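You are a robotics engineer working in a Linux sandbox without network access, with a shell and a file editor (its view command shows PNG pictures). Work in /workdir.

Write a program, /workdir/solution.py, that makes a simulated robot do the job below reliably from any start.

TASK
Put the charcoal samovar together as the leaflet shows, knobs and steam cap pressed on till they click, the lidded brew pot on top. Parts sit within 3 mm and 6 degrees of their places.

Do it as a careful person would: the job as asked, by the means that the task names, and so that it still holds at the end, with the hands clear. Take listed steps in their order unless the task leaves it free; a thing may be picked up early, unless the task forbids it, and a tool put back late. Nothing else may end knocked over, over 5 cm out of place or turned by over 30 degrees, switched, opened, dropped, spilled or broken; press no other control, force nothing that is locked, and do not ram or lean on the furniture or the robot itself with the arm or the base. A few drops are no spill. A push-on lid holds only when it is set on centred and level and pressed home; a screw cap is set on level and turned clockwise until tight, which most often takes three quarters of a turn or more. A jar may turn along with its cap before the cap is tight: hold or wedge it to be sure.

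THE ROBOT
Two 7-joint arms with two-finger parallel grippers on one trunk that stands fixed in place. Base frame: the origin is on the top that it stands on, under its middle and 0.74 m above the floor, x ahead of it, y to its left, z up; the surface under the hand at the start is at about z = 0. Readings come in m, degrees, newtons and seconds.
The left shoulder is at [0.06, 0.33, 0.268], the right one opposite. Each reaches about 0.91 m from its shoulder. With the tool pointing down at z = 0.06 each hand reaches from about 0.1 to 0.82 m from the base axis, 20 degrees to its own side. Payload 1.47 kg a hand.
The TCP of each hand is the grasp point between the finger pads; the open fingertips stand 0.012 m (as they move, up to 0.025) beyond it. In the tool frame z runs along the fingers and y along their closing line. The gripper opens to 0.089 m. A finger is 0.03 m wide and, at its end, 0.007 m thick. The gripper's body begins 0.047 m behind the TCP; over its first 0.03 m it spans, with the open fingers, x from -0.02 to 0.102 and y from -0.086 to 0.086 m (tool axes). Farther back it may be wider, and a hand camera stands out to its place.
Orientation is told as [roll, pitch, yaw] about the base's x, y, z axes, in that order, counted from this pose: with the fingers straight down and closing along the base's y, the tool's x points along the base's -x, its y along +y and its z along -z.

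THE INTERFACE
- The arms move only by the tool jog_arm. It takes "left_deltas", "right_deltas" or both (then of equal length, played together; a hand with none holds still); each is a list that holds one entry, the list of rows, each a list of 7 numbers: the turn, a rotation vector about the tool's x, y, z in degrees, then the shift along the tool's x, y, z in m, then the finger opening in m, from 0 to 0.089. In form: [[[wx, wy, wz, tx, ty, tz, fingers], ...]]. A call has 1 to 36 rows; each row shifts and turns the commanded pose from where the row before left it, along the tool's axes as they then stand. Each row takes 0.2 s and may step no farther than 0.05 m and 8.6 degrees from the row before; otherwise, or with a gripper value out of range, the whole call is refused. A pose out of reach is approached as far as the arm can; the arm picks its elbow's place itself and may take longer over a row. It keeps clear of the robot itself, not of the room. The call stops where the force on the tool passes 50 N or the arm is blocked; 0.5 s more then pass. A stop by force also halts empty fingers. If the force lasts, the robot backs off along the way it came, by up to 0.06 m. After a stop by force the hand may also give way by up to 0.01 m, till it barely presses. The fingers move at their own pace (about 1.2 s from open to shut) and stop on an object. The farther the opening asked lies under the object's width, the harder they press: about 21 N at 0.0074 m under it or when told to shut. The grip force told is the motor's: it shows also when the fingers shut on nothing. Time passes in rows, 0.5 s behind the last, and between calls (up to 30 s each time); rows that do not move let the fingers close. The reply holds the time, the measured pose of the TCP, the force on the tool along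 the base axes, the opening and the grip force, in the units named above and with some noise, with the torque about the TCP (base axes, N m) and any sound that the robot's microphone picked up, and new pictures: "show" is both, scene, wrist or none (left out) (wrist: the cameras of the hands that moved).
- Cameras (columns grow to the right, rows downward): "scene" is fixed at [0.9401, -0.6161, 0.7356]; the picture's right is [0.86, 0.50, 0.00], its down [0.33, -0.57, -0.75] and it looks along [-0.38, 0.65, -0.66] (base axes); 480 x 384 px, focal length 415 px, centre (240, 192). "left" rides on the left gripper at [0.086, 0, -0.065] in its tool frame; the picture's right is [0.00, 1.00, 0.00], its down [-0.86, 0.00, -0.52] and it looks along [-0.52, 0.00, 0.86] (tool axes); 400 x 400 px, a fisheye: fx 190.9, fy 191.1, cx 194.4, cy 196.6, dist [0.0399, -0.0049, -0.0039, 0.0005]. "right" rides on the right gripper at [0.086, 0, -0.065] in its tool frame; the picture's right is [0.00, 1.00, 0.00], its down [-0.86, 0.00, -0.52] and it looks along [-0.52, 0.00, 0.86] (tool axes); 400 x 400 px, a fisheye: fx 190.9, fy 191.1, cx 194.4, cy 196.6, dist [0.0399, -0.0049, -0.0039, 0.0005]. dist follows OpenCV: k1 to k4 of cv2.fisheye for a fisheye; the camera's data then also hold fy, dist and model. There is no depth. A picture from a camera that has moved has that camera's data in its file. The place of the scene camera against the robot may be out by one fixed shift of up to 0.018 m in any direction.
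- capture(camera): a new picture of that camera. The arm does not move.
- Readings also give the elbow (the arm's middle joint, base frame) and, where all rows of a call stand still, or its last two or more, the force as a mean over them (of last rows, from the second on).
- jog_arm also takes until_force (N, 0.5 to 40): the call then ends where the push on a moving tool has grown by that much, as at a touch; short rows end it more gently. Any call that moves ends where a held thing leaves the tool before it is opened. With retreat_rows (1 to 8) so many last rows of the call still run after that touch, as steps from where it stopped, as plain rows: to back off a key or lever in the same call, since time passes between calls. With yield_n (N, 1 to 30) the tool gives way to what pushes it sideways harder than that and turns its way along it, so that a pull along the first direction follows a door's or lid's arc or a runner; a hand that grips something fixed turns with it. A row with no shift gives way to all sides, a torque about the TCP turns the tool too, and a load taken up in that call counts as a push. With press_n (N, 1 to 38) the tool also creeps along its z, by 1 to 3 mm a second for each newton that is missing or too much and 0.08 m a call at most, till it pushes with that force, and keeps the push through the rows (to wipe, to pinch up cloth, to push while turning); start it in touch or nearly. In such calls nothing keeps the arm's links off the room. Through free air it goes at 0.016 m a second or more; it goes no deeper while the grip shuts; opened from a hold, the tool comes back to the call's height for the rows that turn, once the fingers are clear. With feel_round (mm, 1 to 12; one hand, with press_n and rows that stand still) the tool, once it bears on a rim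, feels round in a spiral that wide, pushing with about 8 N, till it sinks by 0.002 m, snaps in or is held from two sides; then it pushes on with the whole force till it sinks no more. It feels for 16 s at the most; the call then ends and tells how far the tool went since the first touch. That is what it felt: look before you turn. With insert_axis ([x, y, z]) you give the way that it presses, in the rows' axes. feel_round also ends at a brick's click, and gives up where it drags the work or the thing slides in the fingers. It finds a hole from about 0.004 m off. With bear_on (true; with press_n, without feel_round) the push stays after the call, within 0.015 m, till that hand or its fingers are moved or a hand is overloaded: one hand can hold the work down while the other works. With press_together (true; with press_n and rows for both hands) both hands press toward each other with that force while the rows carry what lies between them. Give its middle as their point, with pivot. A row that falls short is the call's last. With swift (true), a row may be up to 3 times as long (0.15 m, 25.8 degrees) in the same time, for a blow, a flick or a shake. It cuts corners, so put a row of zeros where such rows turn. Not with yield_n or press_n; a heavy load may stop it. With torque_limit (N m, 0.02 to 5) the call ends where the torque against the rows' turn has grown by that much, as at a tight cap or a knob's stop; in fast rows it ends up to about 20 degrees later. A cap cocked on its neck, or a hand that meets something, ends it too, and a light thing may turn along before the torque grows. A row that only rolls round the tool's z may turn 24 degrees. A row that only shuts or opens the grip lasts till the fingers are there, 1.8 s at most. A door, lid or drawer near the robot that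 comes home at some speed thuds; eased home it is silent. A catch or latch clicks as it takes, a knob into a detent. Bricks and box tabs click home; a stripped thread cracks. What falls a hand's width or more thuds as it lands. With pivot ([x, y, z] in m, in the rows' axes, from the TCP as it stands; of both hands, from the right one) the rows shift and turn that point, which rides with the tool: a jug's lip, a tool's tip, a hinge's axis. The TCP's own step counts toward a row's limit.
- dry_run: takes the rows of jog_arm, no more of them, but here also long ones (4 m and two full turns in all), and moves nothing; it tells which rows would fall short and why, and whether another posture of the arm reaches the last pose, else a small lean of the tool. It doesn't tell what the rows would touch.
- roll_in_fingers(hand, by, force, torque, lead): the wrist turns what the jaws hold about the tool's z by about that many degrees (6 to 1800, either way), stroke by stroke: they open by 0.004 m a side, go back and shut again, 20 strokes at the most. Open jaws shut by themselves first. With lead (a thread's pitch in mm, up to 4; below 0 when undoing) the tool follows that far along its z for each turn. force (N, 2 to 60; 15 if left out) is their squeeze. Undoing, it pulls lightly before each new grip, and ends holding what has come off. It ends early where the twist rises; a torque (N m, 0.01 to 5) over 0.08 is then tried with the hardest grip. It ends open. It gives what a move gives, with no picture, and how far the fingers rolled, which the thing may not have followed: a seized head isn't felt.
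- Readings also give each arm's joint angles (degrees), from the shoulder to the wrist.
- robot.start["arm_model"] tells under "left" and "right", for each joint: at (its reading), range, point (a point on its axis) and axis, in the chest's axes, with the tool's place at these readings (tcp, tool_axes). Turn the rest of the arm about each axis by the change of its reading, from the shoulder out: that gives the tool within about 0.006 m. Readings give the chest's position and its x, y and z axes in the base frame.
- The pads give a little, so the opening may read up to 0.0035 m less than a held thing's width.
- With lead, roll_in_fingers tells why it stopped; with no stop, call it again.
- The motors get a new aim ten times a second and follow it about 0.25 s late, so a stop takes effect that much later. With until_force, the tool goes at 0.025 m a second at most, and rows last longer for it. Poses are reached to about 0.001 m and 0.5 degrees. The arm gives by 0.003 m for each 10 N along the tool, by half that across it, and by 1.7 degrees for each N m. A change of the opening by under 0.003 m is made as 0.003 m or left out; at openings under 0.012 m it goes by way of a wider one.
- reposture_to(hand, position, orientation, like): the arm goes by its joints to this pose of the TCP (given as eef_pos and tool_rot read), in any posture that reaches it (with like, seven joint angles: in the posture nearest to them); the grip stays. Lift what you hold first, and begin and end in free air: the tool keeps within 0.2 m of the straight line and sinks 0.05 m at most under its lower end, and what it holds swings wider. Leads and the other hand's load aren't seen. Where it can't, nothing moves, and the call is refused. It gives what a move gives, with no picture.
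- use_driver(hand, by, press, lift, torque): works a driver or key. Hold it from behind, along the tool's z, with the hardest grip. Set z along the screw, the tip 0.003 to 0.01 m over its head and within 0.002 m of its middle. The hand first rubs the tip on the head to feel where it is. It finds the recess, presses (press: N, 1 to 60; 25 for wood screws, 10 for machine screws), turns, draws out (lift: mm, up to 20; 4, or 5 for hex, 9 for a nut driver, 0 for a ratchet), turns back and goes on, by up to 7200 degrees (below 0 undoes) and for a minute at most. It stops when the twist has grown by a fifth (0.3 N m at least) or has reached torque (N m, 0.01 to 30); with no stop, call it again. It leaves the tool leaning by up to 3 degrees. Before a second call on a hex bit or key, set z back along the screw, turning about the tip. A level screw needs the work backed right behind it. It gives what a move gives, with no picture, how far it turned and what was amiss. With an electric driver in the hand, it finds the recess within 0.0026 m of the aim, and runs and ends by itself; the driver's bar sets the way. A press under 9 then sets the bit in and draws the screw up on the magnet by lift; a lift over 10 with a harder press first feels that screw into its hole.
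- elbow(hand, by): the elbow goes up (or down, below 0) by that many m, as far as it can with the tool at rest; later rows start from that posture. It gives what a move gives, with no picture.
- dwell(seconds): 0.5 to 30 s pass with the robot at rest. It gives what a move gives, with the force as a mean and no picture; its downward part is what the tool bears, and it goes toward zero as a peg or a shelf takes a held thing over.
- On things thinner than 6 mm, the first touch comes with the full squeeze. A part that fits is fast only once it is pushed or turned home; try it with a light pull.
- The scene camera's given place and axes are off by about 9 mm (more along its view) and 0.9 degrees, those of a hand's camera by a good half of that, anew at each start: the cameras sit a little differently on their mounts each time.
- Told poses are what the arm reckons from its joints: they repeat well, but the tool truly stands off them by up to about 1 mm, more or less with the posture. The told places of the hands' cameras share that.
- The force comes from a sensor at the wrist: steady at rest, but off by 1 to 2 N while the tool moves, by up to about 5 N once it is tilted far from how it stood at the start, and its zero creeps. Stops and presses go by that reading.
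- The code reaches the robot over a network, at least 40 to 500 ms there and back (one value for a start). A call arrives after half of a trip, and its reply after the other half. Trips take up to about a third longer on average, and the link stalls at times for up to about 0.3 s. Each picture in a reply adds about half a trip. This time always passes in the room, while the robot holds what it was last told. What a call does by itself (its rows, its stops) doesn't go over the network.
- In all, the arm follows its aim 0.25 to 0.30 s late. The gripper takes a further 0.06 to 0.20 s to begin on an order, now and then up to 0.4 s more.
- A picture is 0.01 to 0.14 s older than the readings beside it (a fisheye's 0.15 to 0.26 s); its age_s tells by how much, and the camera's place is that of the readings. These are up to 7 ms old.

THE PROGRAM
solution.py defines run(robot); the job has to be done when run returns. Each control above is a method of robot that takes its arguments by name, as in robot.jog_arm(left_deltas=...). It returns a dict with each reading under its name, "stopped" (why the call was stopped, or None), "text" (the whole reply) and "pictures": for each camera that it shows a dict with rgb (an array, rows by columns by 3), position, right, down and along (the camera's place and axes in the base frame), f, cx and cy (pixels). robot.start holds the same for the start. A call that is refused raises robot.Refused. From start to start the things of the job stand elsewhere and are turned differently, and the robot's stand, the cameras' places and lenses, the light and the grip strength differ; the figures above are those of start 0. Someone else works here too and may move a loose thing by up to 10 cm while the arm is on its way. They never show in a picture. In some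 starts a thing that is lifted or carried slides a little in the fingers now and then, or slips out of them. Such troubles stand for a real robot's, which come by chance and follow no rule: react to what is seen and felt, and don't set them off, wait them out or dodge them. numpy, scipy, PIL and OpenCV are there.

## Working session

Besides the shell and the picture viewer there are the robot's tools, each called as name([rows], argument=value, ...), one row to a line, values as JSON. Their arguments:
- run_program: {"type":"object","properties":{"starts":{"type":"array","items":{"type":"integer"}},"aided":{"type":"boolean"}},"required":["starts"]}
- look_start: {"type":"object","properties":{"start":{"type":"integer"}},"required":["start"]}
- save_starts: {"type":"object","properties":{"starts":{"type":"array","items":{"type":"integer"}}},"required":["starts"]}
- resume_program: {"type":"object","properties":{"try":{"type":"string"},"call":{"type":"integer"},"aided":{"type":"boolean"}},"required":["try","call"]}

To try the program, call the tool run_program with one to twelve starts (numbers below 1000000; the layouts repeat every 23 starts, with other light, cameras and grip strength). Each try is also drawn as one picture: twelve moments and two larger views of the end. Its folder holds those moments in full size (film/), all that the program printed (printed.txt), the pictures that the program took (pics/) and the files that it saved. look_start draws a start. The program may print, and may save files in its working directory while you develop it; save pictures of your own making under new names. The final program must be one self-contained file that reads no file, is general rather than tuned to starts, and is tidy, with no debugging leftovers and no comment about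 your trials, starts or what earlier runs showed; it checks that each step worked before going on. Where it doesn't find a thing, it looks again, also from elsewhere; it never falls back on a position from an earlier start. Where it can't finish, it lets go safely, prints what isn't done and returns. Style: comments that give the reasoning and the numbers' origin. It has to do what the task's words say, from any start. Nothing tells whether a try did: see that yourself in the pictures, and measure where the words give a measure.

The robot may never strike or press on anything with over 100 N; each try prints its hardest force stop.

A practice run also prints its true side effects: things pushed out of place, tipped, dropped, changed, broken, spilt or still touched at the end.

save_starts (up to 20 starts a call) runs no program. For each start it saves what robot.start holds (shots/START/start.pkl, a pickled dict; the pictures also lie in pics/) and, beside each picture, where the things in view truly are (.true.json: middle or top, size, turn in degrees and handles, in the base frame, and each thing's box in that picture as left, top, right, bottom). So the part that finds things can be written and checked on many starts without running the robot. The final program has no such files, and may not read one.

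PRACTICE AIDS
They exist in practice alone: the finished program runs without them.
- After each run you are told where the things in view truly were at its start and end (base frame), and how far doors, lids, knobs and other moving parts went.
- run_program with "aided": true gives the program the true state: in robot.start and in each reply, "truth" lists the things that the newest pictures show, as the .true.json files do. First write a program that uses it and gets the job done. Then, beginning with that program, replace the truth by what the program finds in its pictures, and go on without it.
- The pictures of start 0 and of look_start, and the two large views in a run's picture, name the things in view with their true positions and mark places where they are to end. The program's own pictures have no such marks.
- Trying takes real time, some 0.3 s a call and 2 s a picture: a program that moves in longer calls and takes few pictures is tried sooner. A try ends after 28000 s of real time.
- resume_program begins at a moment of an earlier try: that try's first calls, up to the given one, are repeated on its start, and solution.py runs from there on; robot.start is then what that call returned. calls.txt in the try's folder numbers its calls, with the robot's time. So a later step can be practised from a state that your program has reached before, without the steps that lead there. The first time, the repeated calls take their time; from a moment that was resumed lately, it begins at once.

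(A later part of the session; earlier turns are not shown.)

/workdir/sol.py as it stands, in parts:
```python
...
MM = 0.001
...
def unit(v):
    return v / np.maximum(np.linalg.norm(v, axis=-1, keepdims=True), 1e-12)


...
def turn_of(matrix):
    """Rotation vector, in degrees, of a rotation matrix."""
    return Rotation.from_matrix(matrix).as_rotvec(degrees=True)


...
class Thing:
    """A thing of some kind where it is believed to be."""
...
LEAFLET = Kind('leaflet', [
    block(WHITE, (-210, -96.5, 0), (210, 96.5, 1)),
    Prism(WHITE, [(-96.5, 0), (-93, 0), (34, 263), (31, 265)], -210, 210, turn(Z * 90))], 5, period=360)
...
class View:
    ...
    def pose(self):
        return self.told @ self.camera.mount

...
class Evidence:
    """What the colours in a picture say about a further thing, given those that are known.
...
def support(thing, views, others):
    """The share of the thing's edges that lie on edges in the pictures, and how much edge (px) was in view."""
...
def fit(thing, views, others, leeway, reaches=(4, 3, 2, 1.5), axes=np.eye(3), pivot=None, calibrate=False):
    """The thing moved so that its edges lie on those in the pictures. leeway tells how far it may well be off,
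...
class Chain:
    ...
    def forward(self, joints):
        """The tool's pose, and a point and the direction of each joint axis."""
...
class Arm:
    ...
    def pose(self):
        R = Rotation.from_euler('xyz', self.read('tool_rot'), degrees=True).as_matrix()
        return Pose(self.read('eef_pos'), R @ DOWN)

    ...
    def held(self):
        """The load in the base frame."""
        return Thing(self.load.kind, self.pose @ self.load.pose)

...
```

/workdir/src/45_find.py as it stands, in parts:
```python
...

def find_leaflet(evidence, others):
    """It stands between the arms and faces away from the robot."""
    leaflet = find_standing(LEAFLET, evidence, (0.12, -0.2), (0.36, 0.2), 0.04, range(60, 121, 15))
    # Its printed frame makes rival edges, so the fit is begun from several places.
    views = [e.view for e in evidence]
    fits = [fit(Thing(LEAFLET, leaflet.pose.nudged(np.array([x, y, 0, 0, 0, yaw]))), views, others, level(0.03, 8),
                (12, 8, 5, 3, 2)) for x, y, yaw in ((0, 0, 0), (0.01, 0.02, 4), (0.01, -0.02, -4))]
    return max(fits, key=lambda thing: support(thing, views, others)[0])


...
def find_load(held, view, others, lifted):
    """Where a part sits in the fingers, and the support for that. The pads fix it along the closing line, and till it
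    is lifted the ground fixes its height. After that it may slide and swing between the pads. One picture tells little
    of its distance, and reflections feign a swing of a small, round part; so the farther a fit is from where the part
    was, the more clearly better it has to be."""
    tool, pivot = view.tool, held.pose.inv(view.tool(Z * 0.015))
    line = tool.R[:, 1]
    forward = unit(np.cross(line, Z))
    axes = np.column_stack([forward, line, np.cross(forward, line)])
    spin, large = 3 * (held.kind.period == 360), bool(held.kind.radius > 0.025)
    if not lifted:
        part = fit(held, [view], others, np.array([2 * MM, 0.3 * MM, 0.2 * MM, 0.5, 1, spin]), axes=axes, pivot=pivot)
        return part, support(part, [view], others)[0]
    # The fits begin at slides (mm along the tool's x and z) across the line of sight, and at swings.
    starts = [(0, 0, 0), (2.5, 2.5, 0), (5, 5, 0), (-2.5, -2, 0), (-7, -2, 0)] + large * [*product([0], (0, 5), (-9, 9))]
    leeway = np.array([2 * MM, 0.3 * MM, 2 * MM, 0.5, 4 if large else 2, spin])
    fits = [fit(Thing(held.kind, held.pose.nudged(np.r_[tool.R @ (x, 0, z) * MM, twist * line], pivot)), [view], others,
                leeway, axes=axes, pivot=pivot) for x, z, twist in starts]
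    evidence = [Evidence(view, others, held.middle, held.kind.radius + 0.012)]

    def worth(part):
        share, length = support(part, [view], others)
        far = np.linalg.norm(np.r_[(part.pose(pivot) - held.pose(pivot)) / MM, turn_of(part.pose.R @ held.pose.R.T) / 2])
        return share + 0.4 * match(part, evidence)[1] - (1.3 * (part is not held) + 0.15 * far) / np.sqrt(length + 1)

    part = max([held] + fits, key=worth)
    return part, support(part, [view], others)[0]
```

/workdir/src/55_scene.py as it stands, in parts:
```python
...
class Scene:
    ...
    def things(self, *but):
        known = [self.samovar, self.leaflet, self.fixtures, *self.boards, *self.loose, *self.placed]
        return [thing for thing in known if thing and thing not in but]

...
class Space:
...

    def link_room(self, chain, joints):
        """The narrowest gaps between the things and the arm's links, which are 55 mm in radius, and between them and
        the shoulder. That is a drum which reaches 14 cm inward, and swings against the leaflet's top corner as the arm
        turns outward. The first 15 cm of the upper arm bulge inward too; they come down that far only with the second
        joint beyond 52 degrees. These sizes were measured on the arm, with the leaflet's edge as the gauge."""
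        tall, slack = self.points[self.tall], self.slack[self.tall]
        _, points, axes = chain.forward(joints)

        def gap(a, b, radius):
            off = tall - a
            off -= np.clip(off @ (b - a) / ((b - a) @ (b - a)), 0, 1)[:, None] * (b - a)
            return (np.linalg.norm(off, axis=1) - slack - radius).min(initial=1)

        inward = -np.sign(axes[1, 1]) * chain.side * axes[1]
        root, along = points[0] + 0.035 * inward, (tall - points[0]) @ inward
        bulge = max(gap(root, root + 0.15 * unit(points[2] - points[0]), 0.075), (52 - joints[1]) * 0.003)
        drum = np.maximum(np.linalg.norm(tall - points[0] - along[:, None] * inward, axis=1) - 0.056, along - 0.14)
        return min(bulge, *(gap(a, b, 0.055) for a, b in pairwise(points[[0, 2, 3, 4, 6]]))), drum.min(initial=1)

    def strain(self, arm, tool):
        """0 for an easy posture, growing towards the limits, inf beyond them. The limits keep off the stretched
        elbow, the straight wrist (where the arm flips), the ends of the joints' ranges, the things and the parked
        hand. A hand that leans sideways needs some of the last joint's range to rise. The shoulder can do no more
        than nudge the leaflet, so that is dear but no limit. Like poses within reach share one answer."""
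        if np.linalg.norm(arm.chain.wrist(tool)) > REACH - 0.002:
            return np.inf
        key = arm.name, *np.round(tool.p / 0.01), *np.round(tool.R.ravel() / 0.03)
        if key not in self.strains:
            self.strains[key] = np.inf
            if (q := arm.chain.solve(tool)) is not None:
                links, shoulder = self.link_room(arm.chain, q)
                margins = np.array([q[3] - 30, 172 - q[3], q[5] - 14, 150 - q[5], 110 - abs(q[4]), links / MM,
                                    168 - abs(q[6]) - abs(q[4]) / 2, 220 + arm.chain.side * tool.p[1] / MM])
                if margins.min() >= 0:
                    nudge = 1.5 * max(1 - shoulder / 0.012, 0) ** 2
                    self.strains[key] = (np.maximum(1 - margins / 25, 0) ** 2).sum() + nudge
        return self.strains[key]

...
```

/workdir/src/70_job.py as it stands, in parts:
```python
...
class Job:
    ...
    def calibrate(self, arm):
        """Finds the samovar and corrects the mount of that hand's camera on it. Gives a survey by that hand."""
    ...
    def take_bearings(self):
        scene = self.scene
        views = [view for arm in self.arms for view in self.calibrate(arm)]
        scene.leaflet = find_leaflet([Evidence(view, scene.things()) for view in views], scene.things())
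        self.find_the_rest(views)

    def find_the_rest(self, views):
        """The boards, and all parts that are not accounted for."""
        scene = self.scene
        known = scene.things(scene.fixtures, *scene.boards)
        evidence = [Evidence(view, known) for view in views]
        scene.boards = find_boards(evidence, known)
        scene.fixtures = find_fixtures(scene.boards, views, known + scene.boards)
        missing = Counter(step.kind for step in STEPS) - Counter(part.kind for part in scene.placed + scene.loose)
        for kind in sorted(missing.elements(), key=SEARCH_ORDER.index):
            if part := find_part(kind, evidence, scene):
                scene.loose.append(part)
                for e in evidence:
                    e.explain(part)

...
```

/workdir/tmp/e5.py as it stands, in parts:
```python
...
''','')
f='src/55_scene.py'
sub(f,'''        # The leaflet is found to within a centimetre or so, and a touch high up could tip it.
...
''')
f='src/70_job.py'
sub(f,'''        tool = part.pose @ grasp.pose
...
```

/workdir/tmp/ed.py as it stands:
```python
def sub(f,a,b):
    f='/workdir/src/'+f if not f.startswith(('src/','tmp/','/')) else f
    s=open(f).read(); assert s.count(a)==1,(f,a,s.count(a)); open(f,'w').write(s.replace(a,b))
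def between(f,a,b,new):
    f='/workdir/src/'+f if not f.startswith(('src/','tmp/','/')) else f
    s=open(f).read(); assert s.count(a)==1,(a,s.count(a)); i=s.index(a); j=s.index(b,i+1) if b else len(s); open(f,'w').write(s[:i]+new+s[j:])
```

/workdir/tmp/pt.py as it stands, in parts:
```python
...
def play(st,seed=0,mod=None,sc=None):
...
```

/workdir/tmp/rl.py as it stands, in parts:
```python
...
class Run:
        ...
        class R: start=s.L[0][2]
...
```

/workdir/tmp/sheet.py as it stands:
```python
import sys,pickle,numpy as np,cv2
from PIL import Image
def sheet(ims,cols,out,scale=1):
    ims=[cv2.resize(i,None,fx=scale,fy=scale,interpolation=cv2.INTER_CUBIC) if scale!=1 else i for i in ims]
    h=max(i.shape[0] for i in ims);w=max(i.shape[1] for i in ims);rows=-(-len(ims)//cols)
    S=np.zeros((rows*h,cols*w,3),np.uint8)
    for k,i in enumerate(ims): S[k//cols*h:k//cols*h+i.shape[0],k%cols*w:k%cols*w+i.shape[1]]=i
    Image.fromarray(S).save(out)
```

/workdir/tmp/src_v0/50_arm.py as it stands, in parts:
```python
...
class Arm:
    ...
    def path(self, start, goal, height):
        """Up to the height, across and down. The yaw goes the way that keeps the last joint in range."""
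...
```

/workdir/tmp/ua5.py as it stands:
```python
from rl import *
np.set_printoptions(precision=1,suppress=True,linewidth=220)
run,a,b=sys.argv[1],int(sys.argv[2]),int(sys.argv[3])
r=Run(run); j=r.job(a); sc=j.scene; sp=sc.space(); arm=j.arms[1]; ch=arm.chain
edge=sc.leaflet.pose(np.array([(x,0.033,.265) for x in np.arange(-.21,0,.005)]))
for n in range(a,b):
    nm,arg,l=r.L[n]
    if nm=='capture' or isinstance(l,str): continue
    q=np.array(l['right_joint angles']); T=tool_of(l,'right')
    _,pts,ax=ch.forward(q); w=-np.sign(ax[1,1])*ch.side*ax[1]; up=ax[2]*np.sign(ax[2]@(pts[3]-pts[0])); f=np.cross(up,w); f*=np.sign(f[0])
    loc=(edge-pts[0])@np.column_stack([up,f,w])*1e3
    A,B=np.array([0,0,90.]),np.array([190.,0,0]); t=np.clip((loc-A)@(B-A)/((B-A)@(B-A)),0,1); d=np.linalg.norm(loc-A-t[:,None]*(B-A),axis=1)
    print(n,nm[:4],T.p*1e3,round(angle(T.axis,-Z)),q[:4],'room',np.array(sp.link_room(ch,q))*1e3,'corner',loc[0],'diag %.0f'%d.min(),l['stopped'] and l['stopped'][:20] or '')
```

```bash
cd /workdir; ./py - <<'E'
import sys; sys.path.insert(0,'tmp')
from ed import *
f='55_scene.py'
between(f,"    def link_room(","    def strain(",'''    def link_room(self, chain, joints):
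        """The narrowest gaps between the things and the arm's links, which are 55 mm in radius, and between them and
        the shoulder. That is a drum which reaches 14 cm inward, and a bulge of 72 mm radius that slants from it to the
        upper arm. Both can nudge the leaflet's top corner; with the second joint beyond 52 degrees the bulge would bear
        down on it, and counts as a link. These sizes were measured on the arm, with the leaflet's edge as the gauge."""
        tall, slack = self.points[self.tall], self.slack[self.tall]
        _, points, axes = chain.forward(joints)

        def distances(a, b):
            off = tall - a
            return np.linalg.norm(off - np.clip(off @ (b - a) / ((b - a) @ (b - a)), 0, 1)[:, None] * (b - a), axis=1)

        root, upward, inward = points[0], unit(points[2] - points[0]), -np.sign(axes[1, 1]) * chain.side * axes[1]
        bulge = distances(root + 0.035 * upward + 0.075 * inward, root + 0.19 * upward) - 0.072
        drum = np.maximum(distances(root, root + inward) - 0.056, (tall - root) @ inward - 0.14)
        links = np.min([distances(a, b) for a, b in pairwise(points[[0, 2, 3, 4, 6]])], 0) - 0.055 - slack
        links = np.minimum(links, np.maximum(bulge - slack, (52 - joints[1]) * 0.003))
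        return links.min(initial=1), np.minimum(bulge, drum).min(initial=1)

''')
f='45_find.py'
sub(f,'''def find_leaflet(evidence, others):
    """It stands between the arms and faces away from the robot."""
''','''def find_leaflet(views, others, known):
    """It stands between the arms and faces away from the robot. One that is known stays, unless it fits worse."""
    evidence = [Evidence(view, others) for view in views]
''')
sub(f,'''    views = [e.view for e in evidence]
    fits = [fit(Thing(LEAFLET''','''    fits = [fit(Thing(LEAFLET''')
sub(f,"return max(fits, key=lambda thing: support(thing, views, others)[0])","return max(filter(None, fits + [known]), key=lambda thing: support(thing, views, others)[0])")
f='70_job.py'
sub(f,'''        scene = self.scene
        views = [view for arm in self.arms for view in self.calibrate(arm)]
        scene.leaflet = find_leaflet([Evidence(view, scene.things()) for view in views], scene.things())
        self.find_the_rest(views)
''','''        self.find_the_rest([view for arm in self.arms for view in self.calibrate(arm)])
''')
sub(f,'''        """The boards, and all parts that are not accounted for."""
        scene = self.scene
''','''        """The leaflet, the boards, and all parts that are not accounted for."""
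        scene = self.scene
        scene.leaflet = find_leaflet(views, scene.things(scene.leaflet), scene.leaflet)
''')
E
./build.sh; ./py tmp/ua5.py 040_start106 381 392 | cut -c1-130; grep -n "find_leaflet" tmp/*.py | head -3
(timeout 570 ./py tmp/pt.py 10 9 3 14 16 11 19 7 21 22 15 0 > tmp/o1.txt 2>&1 &); timeout 570 ./py tmp/pt.py 13 18 12 20 8 4 1 2 5 6 17 > tmp/o2.txt 2>&1; sleep 5; cat tmp/o1.txt tmp/o2.txt
```

```text
381 jog_ [ 563.  -271.6  215.5] 41 [-10.7  14.7   0.9 106.3] room [62.8 20.3] corner [20.1 88.5 93. ] diag 89 
382 repo [ 609.1 -278.1  215.4] 60 [-17.3  32.5   2.1  88.3] room [58.5  3.8] corner [ 40.1  68.6 102.8] diag 74 
383 jog_ [ 608.9 -277.8  129.8] 60 [-17.1  39.7   2.6  90.4] room [36.9  0.1] corner [ 48.6  63.3 102.5] diag 71 stopped in row 10
384 jog_ [ 609.1 -277.9  210. ] 60 [-18.2  32.8   3.3  88.6] room [57.6  2.8] corner [ 39.6  67.  104. ] diag 73 
385 repo [ 570.9 -275.   209.3] 60 [-13.6  36.3  -1.1  81.9] room [47.1  4.9] corner [48.4 71.  97.4] diag 76 
386 jog_ [ 570.5 -274.3   84.9] 60 [-13.4  47.1  -0.1  84.2] room [14.7 -1.2] corner [61.1 60.9 97.1] diag 69 
388 jog_ [ 571.5 -275.4   75.6] 58 [-12.6  47.   -0.5  84.9] room [15.  -0.6] corner [62.  61.9 95.9] diag 70 
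389 jog_ [ 571.2 -274.    50.7] 58 [-11.6  49.8  -1.6  84.3] room [ 6.6 -1.8] corner [66.2 59.9 94.4] diag 68 stopped in row 15 (r
390 jog_ [ 571.2 -274.    50.6] 58 [-11.6  49.8  -1.6  84.3] room [ 6.6 -1.8] corner [66.2 59.9 94.4] diag 68 
391 jog_ [ 586.2 -309.    74.5] 58 [-14.7  51.4  -2.   77. ] room [ 1.8 -4.7] corner [63.7 54.7 99.1] diag 65 
tmp/old_sol.py:840:def find_leaflet(evidence, others):
tmp/old_sol.py:1803:        scene.leaflet = find_leaflet([Evidence(view, scene.things()) for view in views], scene.things())
tmp/sol_027.py:848:def find_leaflet(evidence, others):
10 OK [ 0.51 -0.08] R>grip:r6.0/10/5/t90E grip:r0.4/0/15 grip:r0.5/0/15  key:r0.7/10/10 flue:r1.5/30/30  lid:l0.2/11/0  cap:r3.1/20/20 P10 [14s] knob:r0.9/10/10 P10 knob:r1.6/20/20 P10 rown:l0.1/19/0  pot:l0.0/0/0  lid:l0.0/0/0
9 OK [ 0.61 -0.04] grip:r0.6/10/18 grip:r4.3/0/0  key:r0.5/0/0 flue:r0.4/0/0  lid:l0.2/10/10  cap:r0.6/0/0 P10 R>knob:r1.8/31/15/t85 R>knob:r2.9/45/26/t15 knob:r0.2/0/0 P10 [22s] knob:r0.2/0/0 P10 rown:l0.1/0/0  pot:l0.1/0/0  lid:l0.3/10/10
3 OK [ 0.61 -0.05] grip:r0.7/0/15 grip:r3.1/10/10  key:r1.5/20/20 flue:r0.2/0/0  lid:r0.1/0/0 R> cap:r1.9/40/20/t120 R> cap:r4.7/48/24/t26  cap:r0.4/10/10 P10 [22s] knob:r0.4/10/10 P10 knob:r2.2/30/30 P10 rown:l0.1/0/0  pot:l0.1/10/10  lid:l0.3/10/10
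14 OK [ 0.54 -0.02] grip:r0.6/10/18 grip:r1.0/0/15  key:r0.5/0/0 flue:r0.2/0/0  lid:l0.1/0/0  cap:r0.4/0/0 P10 knob:r0.1/0/0 P10 knob:r0.2/0/0 P10 rown:l0.0/0/0  pot:l0.0/0/0  lid:l0.7/28/10
16 OK [ 0.57 -0.08] grip:r0.7/0/15 grip:r0.6/0/15  key:r0.5/0/0 R>flue:r2.4/33/60/t0 flue:r0.2/0/0  lid:r0.1/0/0  cap:r0.4/10/10 P10 R>knob:r1.7/30/30/t120 R>knob:r6.1/44/18/t22 knob:r0.2/0/0 P10 [14s] R>knob:r1.8/23/45/t15 knob:r0.2/0/0 P10 rown:l0.0/0/0  pot:l0.0/0/0  lid:l0.3/10/10
11 OK [0.5  0.04] grip:r3.4/30/41 grip:l0.7/0/15  key:l0.5/0/0 flue:r0.2/0/0  lid:l0.1/0/0  cap:r0.4/0/0 P10 knob:l1.0/10/10 P10 knob:r0.7/0/0 P10 rown:l0.2/0/0  pot:l0.0/0/0  lid:l0.0/0/0
19 OK [0.59 0.05] grip:r0.9/10/10 grip:r1.9/0/15  key:l0.5/0/0 R>flue:l1.2/38/40/t0 flue:r0.2/0/0  lid:l0.1/0/0  cap:l0.4/0/0 P10 R>knob:l3.9/32/29/t22 knob:l0.1/0/0 P10 [12s] knob:r0.1/0/0 P10 rown:l0.1/0/0  pot:l0.0/0/0  lid:l0.0/0/0
7 OK [ 0.53 -0.05] R>grip:r4.4/10/10/t90E grip:r0.4/0/15 grip:r3.5/0/0 R> key:r1.1/6/0/t100  key:r3.2/40/60 flue:r0.2/0/0  lid:l0.3/10/10  cap:r0.4/10/10 P10 knob:r0.2/0/0 P10 knob:r0.3/0/0 P10 rown:l0.1/0/0  pot:l0.0/0/0  lid:l0.0/0/0
13 OK [ 0.65 -0.02] R>grip:r7.6/10/10/t90E grip:r5.5/40/40 grip:r0.7/0/15  key:r0.5/0/0 flue:r0.3/10/10  lid:l0.2/10/10  cap:r0.8/10/10 P10 knob:r0.4/10/10 P10 knob:r0.2/0/0 P10 rown:l0.5/12/20  pot:r0.1/0/0  lid:l0.3/10/10
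18 OK [0.56 0.02] R>grip:r2.3/10/5/t90E grip:r0.4/0/15 grip:r0.7/0/15  key:r0.5/0/0 flue:r0.2/0/0  lid:l0.3/0/0  cap:r0.4/0/0 P10 knob:l0.1/0/0 P10 R>knob:r0.8/16/15/t85 R>knob:r1.8/45/25/t15 knob:r0.1/0/0 P10 rown:l0.2/0/0  pot:l0.0/0/0  lid:l0.0/0/0
12 OK [0.49 0.08] grip:l0.7/0/15 grip:r0.7/0/15  key:r2.0/40/40 flue:r0.2/0/0  lid:l0.2/0/0  cap:l0.4/0/0 P10 R>knob:r3.1/42/25/t15 knob:l0.2/0/0 P10 knob:r0.2/0/0 P10 rown:l0.9/4/30  pot:l0.0/0/0  lid:l0.0/0/0
20 OK [ 0.55 -0.01] grip:r0.7/0/15 grip:r1.8/10/18  key:r0.5/0/0 flue:r0.2/0/0  lid:l0.1/12/0  cap:r0.4/0/0 P10 R>knob:r4.2/42/25/t15 knob:r0.2/0/0 P10 knob:r0.2/0/0 P10 rown:l0.1/0/0  pot:l0.0/0/0  lid:l0.0/0/0
8 OK [0.62 0.02] grip:r0.4/0/15 grip:r1.3/18/10  key:r0.6/0/0 flue:r0.3/0/0  lid:l0.1/13/0  cap:r0.8/10/10 P10 knob:r0.7/0/0 P10 knob:r0.4/10/10 P10 rown:l0.1/0/0  pot:l0.0/0/0  lid:l0.4/27/10
4 OK [0.56 0.07] grip:r2.1/0/0 grip:r0.7/0/15  key:l0.5/0/0 flue:r0.2/0/0  lid:l0.2/0/0  cap:r0.4/0/0 P10 knob:r0.2/0/0 P10 knob:r0.2/0/0 P10 rown:l0.3/16/10  pot:l0.0/0/0  lid:l0.0/0/0
1 OK [ 0.6  -0.06] grip:r0.4/0/15 grip:r0.8/0/0  key:r0.5/0/0 R>flue:r1.8/30/60/t0 flue:r0.2/0/0  lid:l0.2/0/0  cap:r0.4/0/0 P10 knob:r0.3/0/0 P10 R>knob:r3.0/44/25/t15 knob:r0.1/0/0 P10 rown:l0.1/0/0  pot:l0.1/0/0  lid:l0.3/10/10
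2 OK [0.58 0.03] grip:r1.3/0/15 grip:r2.2/10/10  key:l1.3/17/50 flue:r0.2/0/0  lid:l0.1/0/0  cap:r0.4/0/0 P10 knob:r0.1/0/0 P10 knob:r0.2/0/0 P10 rown:l0.1/23/0  pot:l0.0/0/0  lid:l0.8/15/20
5 OK [0.57 0.09] grip:r0.8/10/10 R>grip:r1.9/0/0/t90E grip:r0.3/0/15  key:r0.5/0/0 flue:r0.4/0/0  lid:l0.1/0/0  cap:r0.8/10/10 P10 R>knob:l3.4/20/23/t120 R>knob:r5.1/43/25/t15 knob:r0.3/0/0 P10 [14s] knob:r0.2/0/0 P10 rown:l0.0/0/0  pot:l0.0/0/0  lid:l0.1/0/0
6 OK [ 0.57 -0.03] R>grip:r1.6/0/0/t90 grip:r0.4/0/15 grip:r0.7/0/15  key:r0.6/10/10 flue:r0.2/0/0  lid:l0.1/0/0  cap:r0.4/0/0 P10 knob:r0.3/0/0 P10 knob:r0.9/10/10 P10 rown:l0.2/20/0  pot:l0.0/0/0  lid:l0.0/0/0
17 OK [0.49 0.02] grip:r0.9/0/15 grip:r0.6/10/18  key:r0.5/0/0 R>flue:r2.4/33/60/t0 flue:r0.2/0/0  lid:l0.1/0/0  cap:l0.4/0/0 P10 knob:r0.1/0/0 P10 R>knob:r2.1/44/25/t15 knob:r0.2/0/0 P10 rown:l0.0/0/0  pot:l0.0/0/0  lid:l0.0/0/0
```

```bash
cd /workdir; tail -n +9 tmp/o1.txt; (timeout 500 ./py tmp/pt.py 21 22 15 0 > tmp/o1.txt 2>&1 &); mkdir -p /tmp/old && cp tmp/sol_036.py /tmp/old/sol.py; cat py; head -5 dv.py; PYTHONPATH=/tmp/old:/workdir:/workdir/tmp timeout 500 python3 tmp/pt.py 10 9 7 11 3; cat tmp/o1.txt
```

```text
#!/bin/bash
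cd /workdir; OMP_NUM_THREADS=1 OPENBLAS_NUM_THREADS=1 PYTHONPATH=/workdir:/workdir/tmp:$PYTHONPATH exec python3 "$@"
"""dev helpers on top of sol.py"""
import os; os.environ['OPENBLAS_NUM_THREADS']='1'; os.environ['OMP_NUM_THREADS']='1'
import sys,pickle,json; sys.path.insert(0,'/workdir'); sys.path.insert(0,'/workdir/tmp')
from sol import *
from sheet import sheet
Traceback (most recent call last):
  File "/workdir/tmp/pt.py", line 2, in <module>
    from dd import *
  File "/workdir/tmp/dd.py", line 2, in <module>
    from dv import *
  File "/workdir/dv.py", line 4, in <module>
    from sol import *
  File "/workdir/sol.py", line 18, in <module>
    import cv2
ModuleNotFoundError: No module named 'cv2'
```

```bash
cd /workdir; timeout 500 ./py - <<'E'
import sys,importlib.util
spec=importlib.util.spec_from_file_location('sol','/tmp/old/sol.py'); m=importlib.util.module_from_spec(spec); sys.modules['sol']=m; spec.loader.exec_module(m)
import pt
for st in (10,9,7,11,3): pt.play(st)
E
cat tmp/o1.txt
```

```text
10 OK [ 0.51 -0.08] grip:r0.9/0/15 grip:r0.5/0/15  key:r0.5/0/0 flue:r1.5/30/30  lid:l0.2/11/0  cap:r1.0/20/20 P10 knob:r0.1/0/0 P10 knob:r1.4/20/20 P10 [13s] rown:l0.1/19/0  pot:l0.0/0/0  lid:l0.0/0/0
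9 OK [ 0.61 -0.04] grip:r0.6/10/18 grip:r1.9/0/0  key:r0.5/0/0 flue:r0.2/0/0  lid:l0.2/10/10  cap:r0.6/0/0 P10 R>knob:r5.4/37/38/t22 knob:r0.2/0/0 P10 [18s] knob:r0.2/0/0 P10 rown:l0.1/0/0  pot:l0.1/0/0  lid:l0.3/10/10
7 OK [ 0.53 -0.05] R>grip:r4.4/10/10/t90E grip:r0.4/0/15 grip:r3.5/0/0 R> key:r1.1/6/0/t100  key:r3.2/40/60 flue:r0.2/0/0  lid:l0.3/10/10  cap:r0.4/10/10 P10 knob:r0.2/0/0 P10 knob:r0.1/0/0 P10 rown:l0.1/0/0  pot:l0.0/0/0  lid:l0.0/0/0
11 OK [0.5  0.04] grip:r3.4/30/41 grip:l0.7/0/15  key:l0.5/0/0 flue:r0.2/0/0  lid:l0.1/0/0  cap:r0.4/0/0 P10 knob:l1.0/10/10 P10 knob:r0.7/0/0 P10 rown:l0.2/0/0  pot:l0.0/0/0  lid:l0.0/0/0
3 OK [ 0.61 -0.05] grip:r0.7/0/15 grip:r2.8/10/10  key:r0.7/20/20 flue:r0.2/0/0  lid:r0.1/0/0 R> cap:r1.8/40/20/t120 R> cap:r4.7/48/24/t26  cap:r0.4/0/0 P10 [22s] knob:r0.1/0/0 P10 knob:r1.8/30/30 P10 rown:l0.1/0/0  pot:l0.1/10/10  lid:l0.3/10/10
21 OK [ 0.49 -0.06] grip:r1.3/10/18 grip:r1.9/0/0  key:r0.5/0/0 R>flue:r2.3/33/60/t180 flue:r0.2/0/0  lid:l0.1/0/0 R> cap:r0.3/6/7/t97 R> cap:r3.3/47/24/t26  cap:r0.4/0/0 P10 [32s] knob:r0.2/0/0 P10 knob:r0.1/0/0 P10 rown:l0.2/10/10  pot:l0.0/0/0  lid:l0.0/0/0
22 OK [ 0.47 -0.05] grip:r2.0/0/15 grip:r0.4/0/15  key:r0.5/0/0 flue:r0.2/0/0  lid:l0.1/11/0  cap:r0.5/10/10 P10 knob:r0.2/0/0 P10 knob:r0.1/0/0 P10 rown:l0.1/0/0  pot:l0.0/0/0  lid:l0.0/0/0
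15 OK [ 0.63 -0.01] grip:r2.3/10/10 grip:r4.4/10/10  key:r0.5/0/0 flue:r0.3/0/0  lid:r0.1/10/0  cap:r0.7/10/10 P10 knob:r0.4/10/10 P10 knob:r0.2/0/0 P10 rown:l0.5/2/20  pot:l0.0/0/0  lid:l0.3/19/10
0 OK [0.48 0.  ] grip:r3.2/10/10 grip:r3.8/30/30  key:r0.5/0/0 flue:r0.2/0/0  lid:l0.1/0/0  cap:r0.4/0/0 P10 knob:r0.2/0/0 P10 R>knob:r3.3/41/25/t15 knob:r0.2/0/0 P10 [13s] rown:l0.0/0/0  pot:l0.0/0/0  lid:l0.0/0/0
21 OK [ 0.49 -0.06] grip:r1.3/10/18 grip:r1.9/0/0  key:r0.5/0/0 R>flue:r2.3/33/60/t180 flue:r0.2/0/0  lid:l0.1/0/0 R> cap:r0.3/6/7/t97 R> cap:r3.3/47/24/t26  cap:r0.4/0/0 P10 [19s] knob:r0.2/0/0 P10 knob:r0.1/0/0 P10 rown:l0.2/10/10  pot:l0.0/0/0  lid:l0.0/0/0
22 OK [ 0.47 -0.05] grip:r2.0/0/15 grip:r0.4/0/15  key:r0.5/0/0 flue:r0.2/0/0  lid:l0.1/11/0  cap:r0.5/10/10 P10 knob:r0.2/0/0 P10 knob:r0.1/0/0 P10 rown:l0.1/0/0  pot:l0.0/0/0  lid:l0.0/0/0
15 OK [ 0.63 -0.01] grip:r2.3/10/10 grip:r4.4/10/10  key:r0.5/0/0 flue:r0.3/0/0  lid:r0.1/10/0  cap:r0.7/10/10 P10 knob:r0.4/10/10 P10 knob:r0.2/0/0 P10 rown:l0.5/2/20  pot:l0.0/0/0  lid:l0.3/19/10
0 OK [0.48 0.  ] grip:r3.2/10/10 grip:r3.8/30/30  key:r0.5/0/0 flue:r0.2/0/0  lid:l0.1/0/0  cap:r0.4/0/0 P10 knob:r0.2/0/0 P10 R>knob:r3.3/41/25/t15 knob:r0.2/0/0 P10 [21s] rown:l0.0/0/0  pot:l0.0/0/0  lid:l0.0/0/0
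```

```bash
cd /workdir; ./py - <<'E'
import sys; sys.path.insert(0,'tmp')
from ed import *
sub('55_scene.py',"nudge = 1.5 * max(1 - shoulder / 0.012, 0) ** 2","nudge = 1.5 * max(1 - shoulder / 0.01, 0)")
E
./build.sh; (timeout 500 ./py tmp/pt.py 9 3 15 > tmp/o1.txt 2>&1 &); timeout 500 ./py tmp/pt.py 10 0 13; sleep 20; cat tmp/o1.txt; ./dev.sh; awk 'length>120{print FILENAME": "FNR": "length}' src/*.py
```

```text
10 OK [ 0.51 -0.08] grip:r4.4/0/15 grip:r0.5/0/15  key:r0.8/10/10 flue:r1.7/30/30  lid:l0.2/11/0  cap:r2.7/20/20 P10 [14s] knob:r1.0/20/20 P10 knob:r1.7/20/20 P10 rown:l0.1/19/0  pot:l0.0/0/0  lid:l0.0/0/0
0 OK [0.48 0.  ] grip:r3.2/10/10 grip:r3.8/30/30  key:r0.5/0/0 flue:r0.2/0/0  lid:l0.1/0/0  cap:r0.4/0/0 P10 knob:r0.2/0/0 P10 R>knob:r3.3/41/25/t15 knob:r0.2/0/0 P10 [13s] rown:l0.0/0/0  pot:l0.0/0/0  lid:l0.0/0/0
13 OK [ 0.65 -0.02] R>grip:r7.6/10/10/t90E grip:r5.5/40/40 grip:r0.7/0/15  key:r0.5/0/0 flue:r0.3/10/10  lid:l0.2/10/10  cap:r0.8/10/10 P10 knob:r0.4/10/10 P10 knob:r0.2/0/0 P10 rown:l0.5/12/20  pot:r0.1/0/0  lid:l0.3/10/10
9 OK [ 0.61 -0.04] grip:r0.6/10/18 grip:r3.6/0/0  key:r0.5/0/0 flue:r0.3/10/10  lid:l0.2/10/10  cap:r0.6/0/0 P10 R>knob:r1.8/31/15/t85 R>knob:r2.9/45/26/t15 knob:r0.2/0/0 P10 [23s] knob:r0.3/0/0 P10 rown:l0.1/0/0  pot:l0.1/0/0  lid:l0.3/10/10
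3 OK [ 0.61 -0.05] grip:r0.7/0/15 grip:r3.3/10/10  key:r1.7/20/20 flue:r0.2/0/0  lid:r0.1/0/0 R> cap:r2.0/40/20/t120 R> cap:r4.7/48/24/t26  cap:r0.4/0/0 P10 [27s] knob:r0.5/10/10 P10 knob:r2.3/30/30 P10 rown:l0.1/0/0  pot:l0.1/10/10  lid:l0.3/10/10
15 OK [ 0.63 -0.01] grip:r2.3/10/10 grip:r4.4/10/10  key:r0.5/0/0 flue:r0.3/0/0  lid:r0.1/10/0  cap:r0.7/10/10 P10 knob:r0.4/10/10 P10 knob:r0.2/0/0 P10 rown:l0.5/2/20  pot:l0.0/0/0  lid:l0.3/19/10
src/45_find.py: 239: 121
src/45_find.py: 247: 121
```

```bash
cd /workdir; ./py - <<'E'
import sys; sys.path.insert(0,'tmp')
from ed import *
f='45_find.py'
sub(f,'''    starts = [(0, 0, 0), (2.5, 2.5, 0), (5, 5, 0), (-2.5, -2, 0), (-7, -2, 0)] + large * [*product([0], (0, 5), (-9, 9))]
''','''    starts = [(0, 0, 0), (2.5, 2.5, 0), (5, 5, 0), (-2.5, -2, 0), (-7, -2, 0)]
    starts += product([0], (0, 5), (-9, 9)) if large else []
''')
sub(f,'''        far = np.linalg.norm(np.r_[(part.pose(pivot) - held.pose(pivot)) / MM, turn_of(part.pose.R @ held.pose.R.T) / 2])
''','''        slide, swung = part.pose(pivot) - held.pose(pivot), turn_of(part.pose.R @ held.pose.R.T)
        far = np.linalg.norm(np.r_[slide / MM, swung / 2])
''')
sub(f,"bool(held.kind.radius > 0.025)","held.kind.radius > 0.025")
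E
./dev.sh; ./py tmp/p106b.py | head -9; awk 'length>120{print FILENAME": "FNR": "length}' src/*.py
```

```text
lid views 3 True [545.  -23.4   0. ] -54.1601349389102
lid [545.8 -22.9 143.2] -55.26578832938325
knob [ 516.7 -424.9   20.5] 0.0 0.8271752788405098
load [-0.5 -0.  35.1] 0.7188563448150442
load [-0.5 -0.  35.1] 0.7188563448150295 0.10422232542989465
True [545.  -23.4   0. ] -54.1601349389102 seat [521.6   9.1 157. ] knob [ 516.6 -425.    10. ]
load [-0.5 -0.  35.1] 0.30416400285605366 0.2738406056112704
True [544.4 -22.5   0. ] -54.04498068753802 seat [520.9   9.9 157. ] knob [521.    8.9 206.7]
load [ 2.2 -0.  37.8] 0.40540043245192037 0.3842181001163551
```

run_program(starts=[1163,1160,1164,1159], aided=true)

```text
start 1163: the program ran to its end; ended at 1928 s after 734 calls; force stops 0; side effects: none; picture: runs/041_start1163/film.png
truly, at the start (base frame, m): charcoal samovar middle [0.648, -0.05, 0.075], turned -2.0 degrees; copper flue middle [0.398, -0.312, 0.07], turned 30.0 degrees; ring lid middle [0.505, 0.292, 0.026], turned -1.0 degrees; tap key middle [0.637, -0.324, 0.037], turned 69.0 degrees; wooden grip middle [0.696, -0.294, 0.009], turned -172.0 degrees; wooden grip middle [0.489, -0.217, 0.019], turned -165.0 degrees; samovar crown middle [0.389, 0.346, 0.024], turned 157.0 degrees; little brew pot middle [0.418, 0.183, 0.036], turned 170.0 degrees; brew pot lid middle [0.657, 0.328, 0.023], turned 50.0 degrees; black lid knob middle [0.554, -0.206, 0.021], turned -99.0 degrees; black lid knob middle [0.427, -0.231, 0.021], turned 86.0 degrees; steam cap middle [0.621, -0.24, 0.019], turned 32.0 degrees; samovar leaflet middle [0.2, -0.045, 0.133], turned 96.0 degrees; polishing board middle [0.539, -0.318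, 0.015], turned 90.0 degrees; drying board middle [0.538, 0.24, 0.005], turned 87.0 degrees
truly, at the end (base frame, m): charcoal samovar middle [0.648, -0.05, 0.075], turned -2.0 degrees; ring lid middle [0.65, -0.023, 0.159], turned -2.0 degrees; tap key middle [0.646, -0.11, 0.099], turned -2.0 degrees; wooden grip middle [0.738, -0.026, 0.126], turned -2.0 degrees; wooden grip middle [0.561, -0.017, 0.126], turned 178.0 degrees; samovar crown middle [0.65, -0.022, 0.192], turned -140.0 degrees; little brew pot middle [0.649, -0.022, 0.225], turned -2.0 degrees; brew pot lid middle [0.65, -0.021, 0.257], turned -77.0 degrees; black lid knob middle [0.69, -0.024, 0.167], turned 154.0 degrees; black lid knob middle [0.61, -0.021, 0.167], turned 111.0 degrees; steam cap middle [0.651, 0.017, 0.165], turned 124.0 degrees; gilt-rimmed glass middle [0.338, 0.535, 0.051], turned 90.0 degrees; glass holder middle [0.422, 0.508, 0.038], turned 90.0 degrees; gilt-rimmed glass middle [0.338, 0.655, 0.051], turned 90.0 degrees; glass board middle [0.38, 0.57, 0.005], turned 90.0 degrees; glass holder middle [0.422, 0.628, 0.038], turned 90.0 degrees
[ 171   469s] Trying again: the wooden grip slipped out of the fingers.
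[ 365   951s] Trying again: the steam cap slipped out of the fingers.

start 1160: the program ran to its end; ended at 1639 s after 855 calls; force stops 0; side effects: none; picture: runs/041_start1160/film.png
truly, at the start (base frame, m): charcoal samovar middle [0.499, -0.103, 0.075], turned -15.0 degrees; copper flue middle [0.43, -0.495, 0.07], turned 70.0 degrees; ring lid middle [0.413, 0.278, 0.024], turned -79.0 degrees; tap key middle [0.63, -0.296, 0.037], turned -110.0 degrees; wooden grip middle [0.432, -0.364, 0.019], turned -1.0 degrees; wooden grip middle [0.696, -0.356, 0.009], turned -15.0 degrees; samovar crown middle [0.533, 0.298, 0.023], turned 28.0 degrees; little brew pot middle [0.671, 0.075, 0.036], turned 83.0 degrees; brew pot lid middle [0.619, 0.196, 0.023], turned -150.0 degrees; black lid knob middle [0.576, -0.369, 0.021], turned -48.0 degrees; black lid knob middle [0.386, -0.433, 0.021], turned -25.0 degrees; steam cap middle [0.519, -0.471, 0.019], turned -68.0 degrees; samovar leaflet middle [0.188, -0.057, 0.133], turned 86.0 degrees; drying board middle [0.549, 0.164, 0.005], turned 98.0 degrees; polishing board middle [0.518, -0.38, 0.015], turned 91.0 degrees
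truly, at the end (base frame, m): charcoal samovar middle [0.5, -0.103, 0.075], turned -15.0 degrees; ring lid middle [0.508, -0.075, 0.159], turned -16.0 degrees; tap key middle [0.485, -0.16, 0.099], turned -15.0 degrees; wooden grip middle [0.423, -0.053, 0.126], turned -15.0 degrees; wooden grip middle [0.592, -0.098, 0.126], turned 165.0 degrees; samovar crown middle [0.508, -0.076, 0.192], turned 93.0 degrees; little brew pot middle [0.507, -0.075, 0.225], turned -16.0 degrees; brew pot lid middle [0.507, -0.075, 0.257], turned -115.0 degrees; black lid knob middle [0.546, -0.086, 0.167], turned -123.0 degrees; black lid knob middle [0.469, -0.064, 0.167], turned 65.0 degrees; steam cap middle [0.519, -0.037, 0.165], turned -78.0 degrees; gilt-rimmed glass middle [0.338, 0.485, 0.051], turned 90.0 degrees; gilt-rimmed glass middle [0.338, 0.605, 0.051], turned 90.0 degrees; glass holder middle [0.422, 0.458, 0.038], turned 90.0 degrees; glass holder middle [0.422, 0.578, 0.038], turned 90.0 degrees; glass board middle [0.38, 0.52, 0.005], turned 90.0 degrees
[ 264   464s] Trying again: the flue does not go in.
[ 266   473s] Trying again: the flue slipped out of the fingers.
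[ 710  1289s] Trying again: the brew pot does not go in.

start 1164: the program ran to its end; ended at 1102 s after 544 calls; force stops 0; side effects: none; picture: runs/041_start1164/film.png
truly, at the start (base frame, m): charcoal samovar middle [0.521, -0.04, 0.075], turned -54.0 degrees; copper flue middle [0.432, -0.243, 0.07], turned -76.0 degrees; ring lid middle [0.438, 0.214, 0.026], turned -178.0 degrees; tap key middle [0.669, -0.287, 0.037], turned -49.0 degrees; wooden grip middle [0.434, -0.338, 0.019], turned 49.0 degrees; wooden grip middle [0.647, -0.444, 0.019], turned -75.0 degrees; samovar crown middle [0.512, 0.325, 0.027], turned -73.0 degrees; little brew pot middle [0.652, 0.215, 0.036], turned -100.0 degrees; brew pot lid middle [0.674, 0.366, 0.018], turned -130.0 degrees; black lid knob middle [0.516, -0.424, 0.021], turned 180.0 degrees; black lid knob middle [0.618, -0.312, 0.021], turned -68.0 degrees; steam cap middle [0.529, -0.328, 0.019], turned -136.0 degrees; samovar leaflet middle [0.213, -0.047, 0.133], turned 86.0 degrees; drying board middle [0.54, 0.235, 0.005], turned 90.0 degrees
truly, at the end (base frame, m): charcoal samovar middle [0.521, -0.04, 0.075], turned -54.0 degrees; ring lid middle [0.544, -0.024, 0.159], turned -54.0 degrees; tap key middle [0.472, -0.075, 0.099], turned -53.0 degrees; wooden grip middle [0.595, -0.096, 0.126], turned 126.0 degrees; samovar crown middle [0.544, -0.024, 0.192], turned 84.0 degrees; little brew pot middle [0.543, -0.024, 0.225], turned -55.0 degrees; brew pot lid middle [0.543, -0.024, 0.257], turned -165.0 degrees; black lid knob middle [0.567, -0.057, 0.167], turned 15.0 degrees; steam cap middle [0.576, -0.001, 0.165], turned -65.0 degrees; gilt-rimmed glass middle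 [0.338, 0.535, 0.051], turned 90.0 degrees; glass holder middle [0.422, 0.508, 0.038], turned 90.0 degrees; gilt-rimmed glass middle [0.338, 0.655, 0.051], turned 90.0 degrees; glass board middle [0.38, 0.57, 0.005], turned 90.0 degrees; glass holder middle [0.422, 0.628, 0.038], turned 90.0 degrees

start 1159: the program ran to its end; ended at 1423 s after 696 calls; force stops 0; side effects: none; picture: runs/041_start1159/film.png
truly, at the start (base frame, m): charcoal samovar middle [0.586, -0.034, 0.075], turned -99.0 degrees; copper flue middle [0.607, -0.363, 0.07], turned 96.0 degrees; ring lid middle [0.387, 0.228, 0.026], turned -8.0 degrees; tap key middle [0.441, -0.237, 0.037], turned 116.0 degrees; wooden grip middle [0.567, -0.3, 0.019], turned 163.0 degrees; wooden grip middle [0.611, -0.432, 0.019], turned -148.0 degrees; samovar crown middle [0.467, 0.337, 0.027], turned -65.0 degrees; little brew pot middle [0.639, 0.158, 0.036], turned -63.0 degrees; brew pot lid middle [0.558, 0.263, 0.023], turned -152.0 degrees; black lid knob middle [0.519, -0.378, 0.021], turned 43.0 degrees; black lid knob middle [0.646, -0.17, 0.01], turned -174.0 degrees; steam cap middle [0.405, -0.298, 0.009], turned 43.0 degrees; samovar leaflet middle [0.186, -0.039, 0.133], turned 88.0 degrees; polishing board middle [0.559, -0.313, 0.015], turned 89.0 degrees; drying board middle [0.524, 0.217, 0.005], turned 89.0 degrees
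truly, at the end (base frame, m): charcoal samovar middle [0.586, -0.034, 0.075], turned -99.0 degrees; ring lid middle [0.615, -0.037, 0.159], turned -99.0 degrees; tap key middle [0.527, -0.024, 0.099], turned -99.0 degrees; wooden grip middle [0.601, -0.125, 0.126], turned -99.0 degrees; wooden grip middle [0.629, 0.049, 0.126], turned 80.0 degrees; samovar crown middle [0.615, -0.037, 0.192], turned 170.0 degrees; little brew pot middle [0.615, -0.036, 0.225], turned -99.0 degrees; brew pot lid middle [0.614, -0.037, 0.257], turned 13.0 degrees; black lid knob middle [0.608, -0.077, 0.167], turned 112.0 degrees; black lid knob middle [0.621, 0.002, 0.167], turned 86.0 degrees; steam cap middle [0.654, -0.044, 0.165], turned -148.0 degrees; gilt-rimmed glass middle [0.338, 0.535, 0.051], turned 90.0 degrees; glass holder middle [0.422, 0.508, 0.038], turned 90.0 degrees; gilt-rimmed glass middle [0.338, 0.655, 0.051], turned 90.0 degrees; glass board middle [0.38, 0.57, 0.005], turned 90.0 degrees; glass holder middle [0.422, 0.628, 0.038], turned 90.0 degrees
[ 189   375s] Trying again: the flue slipped out of the fingers.
[ 527  1043s] Trying again: the crown slipped out of the fingers.
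```

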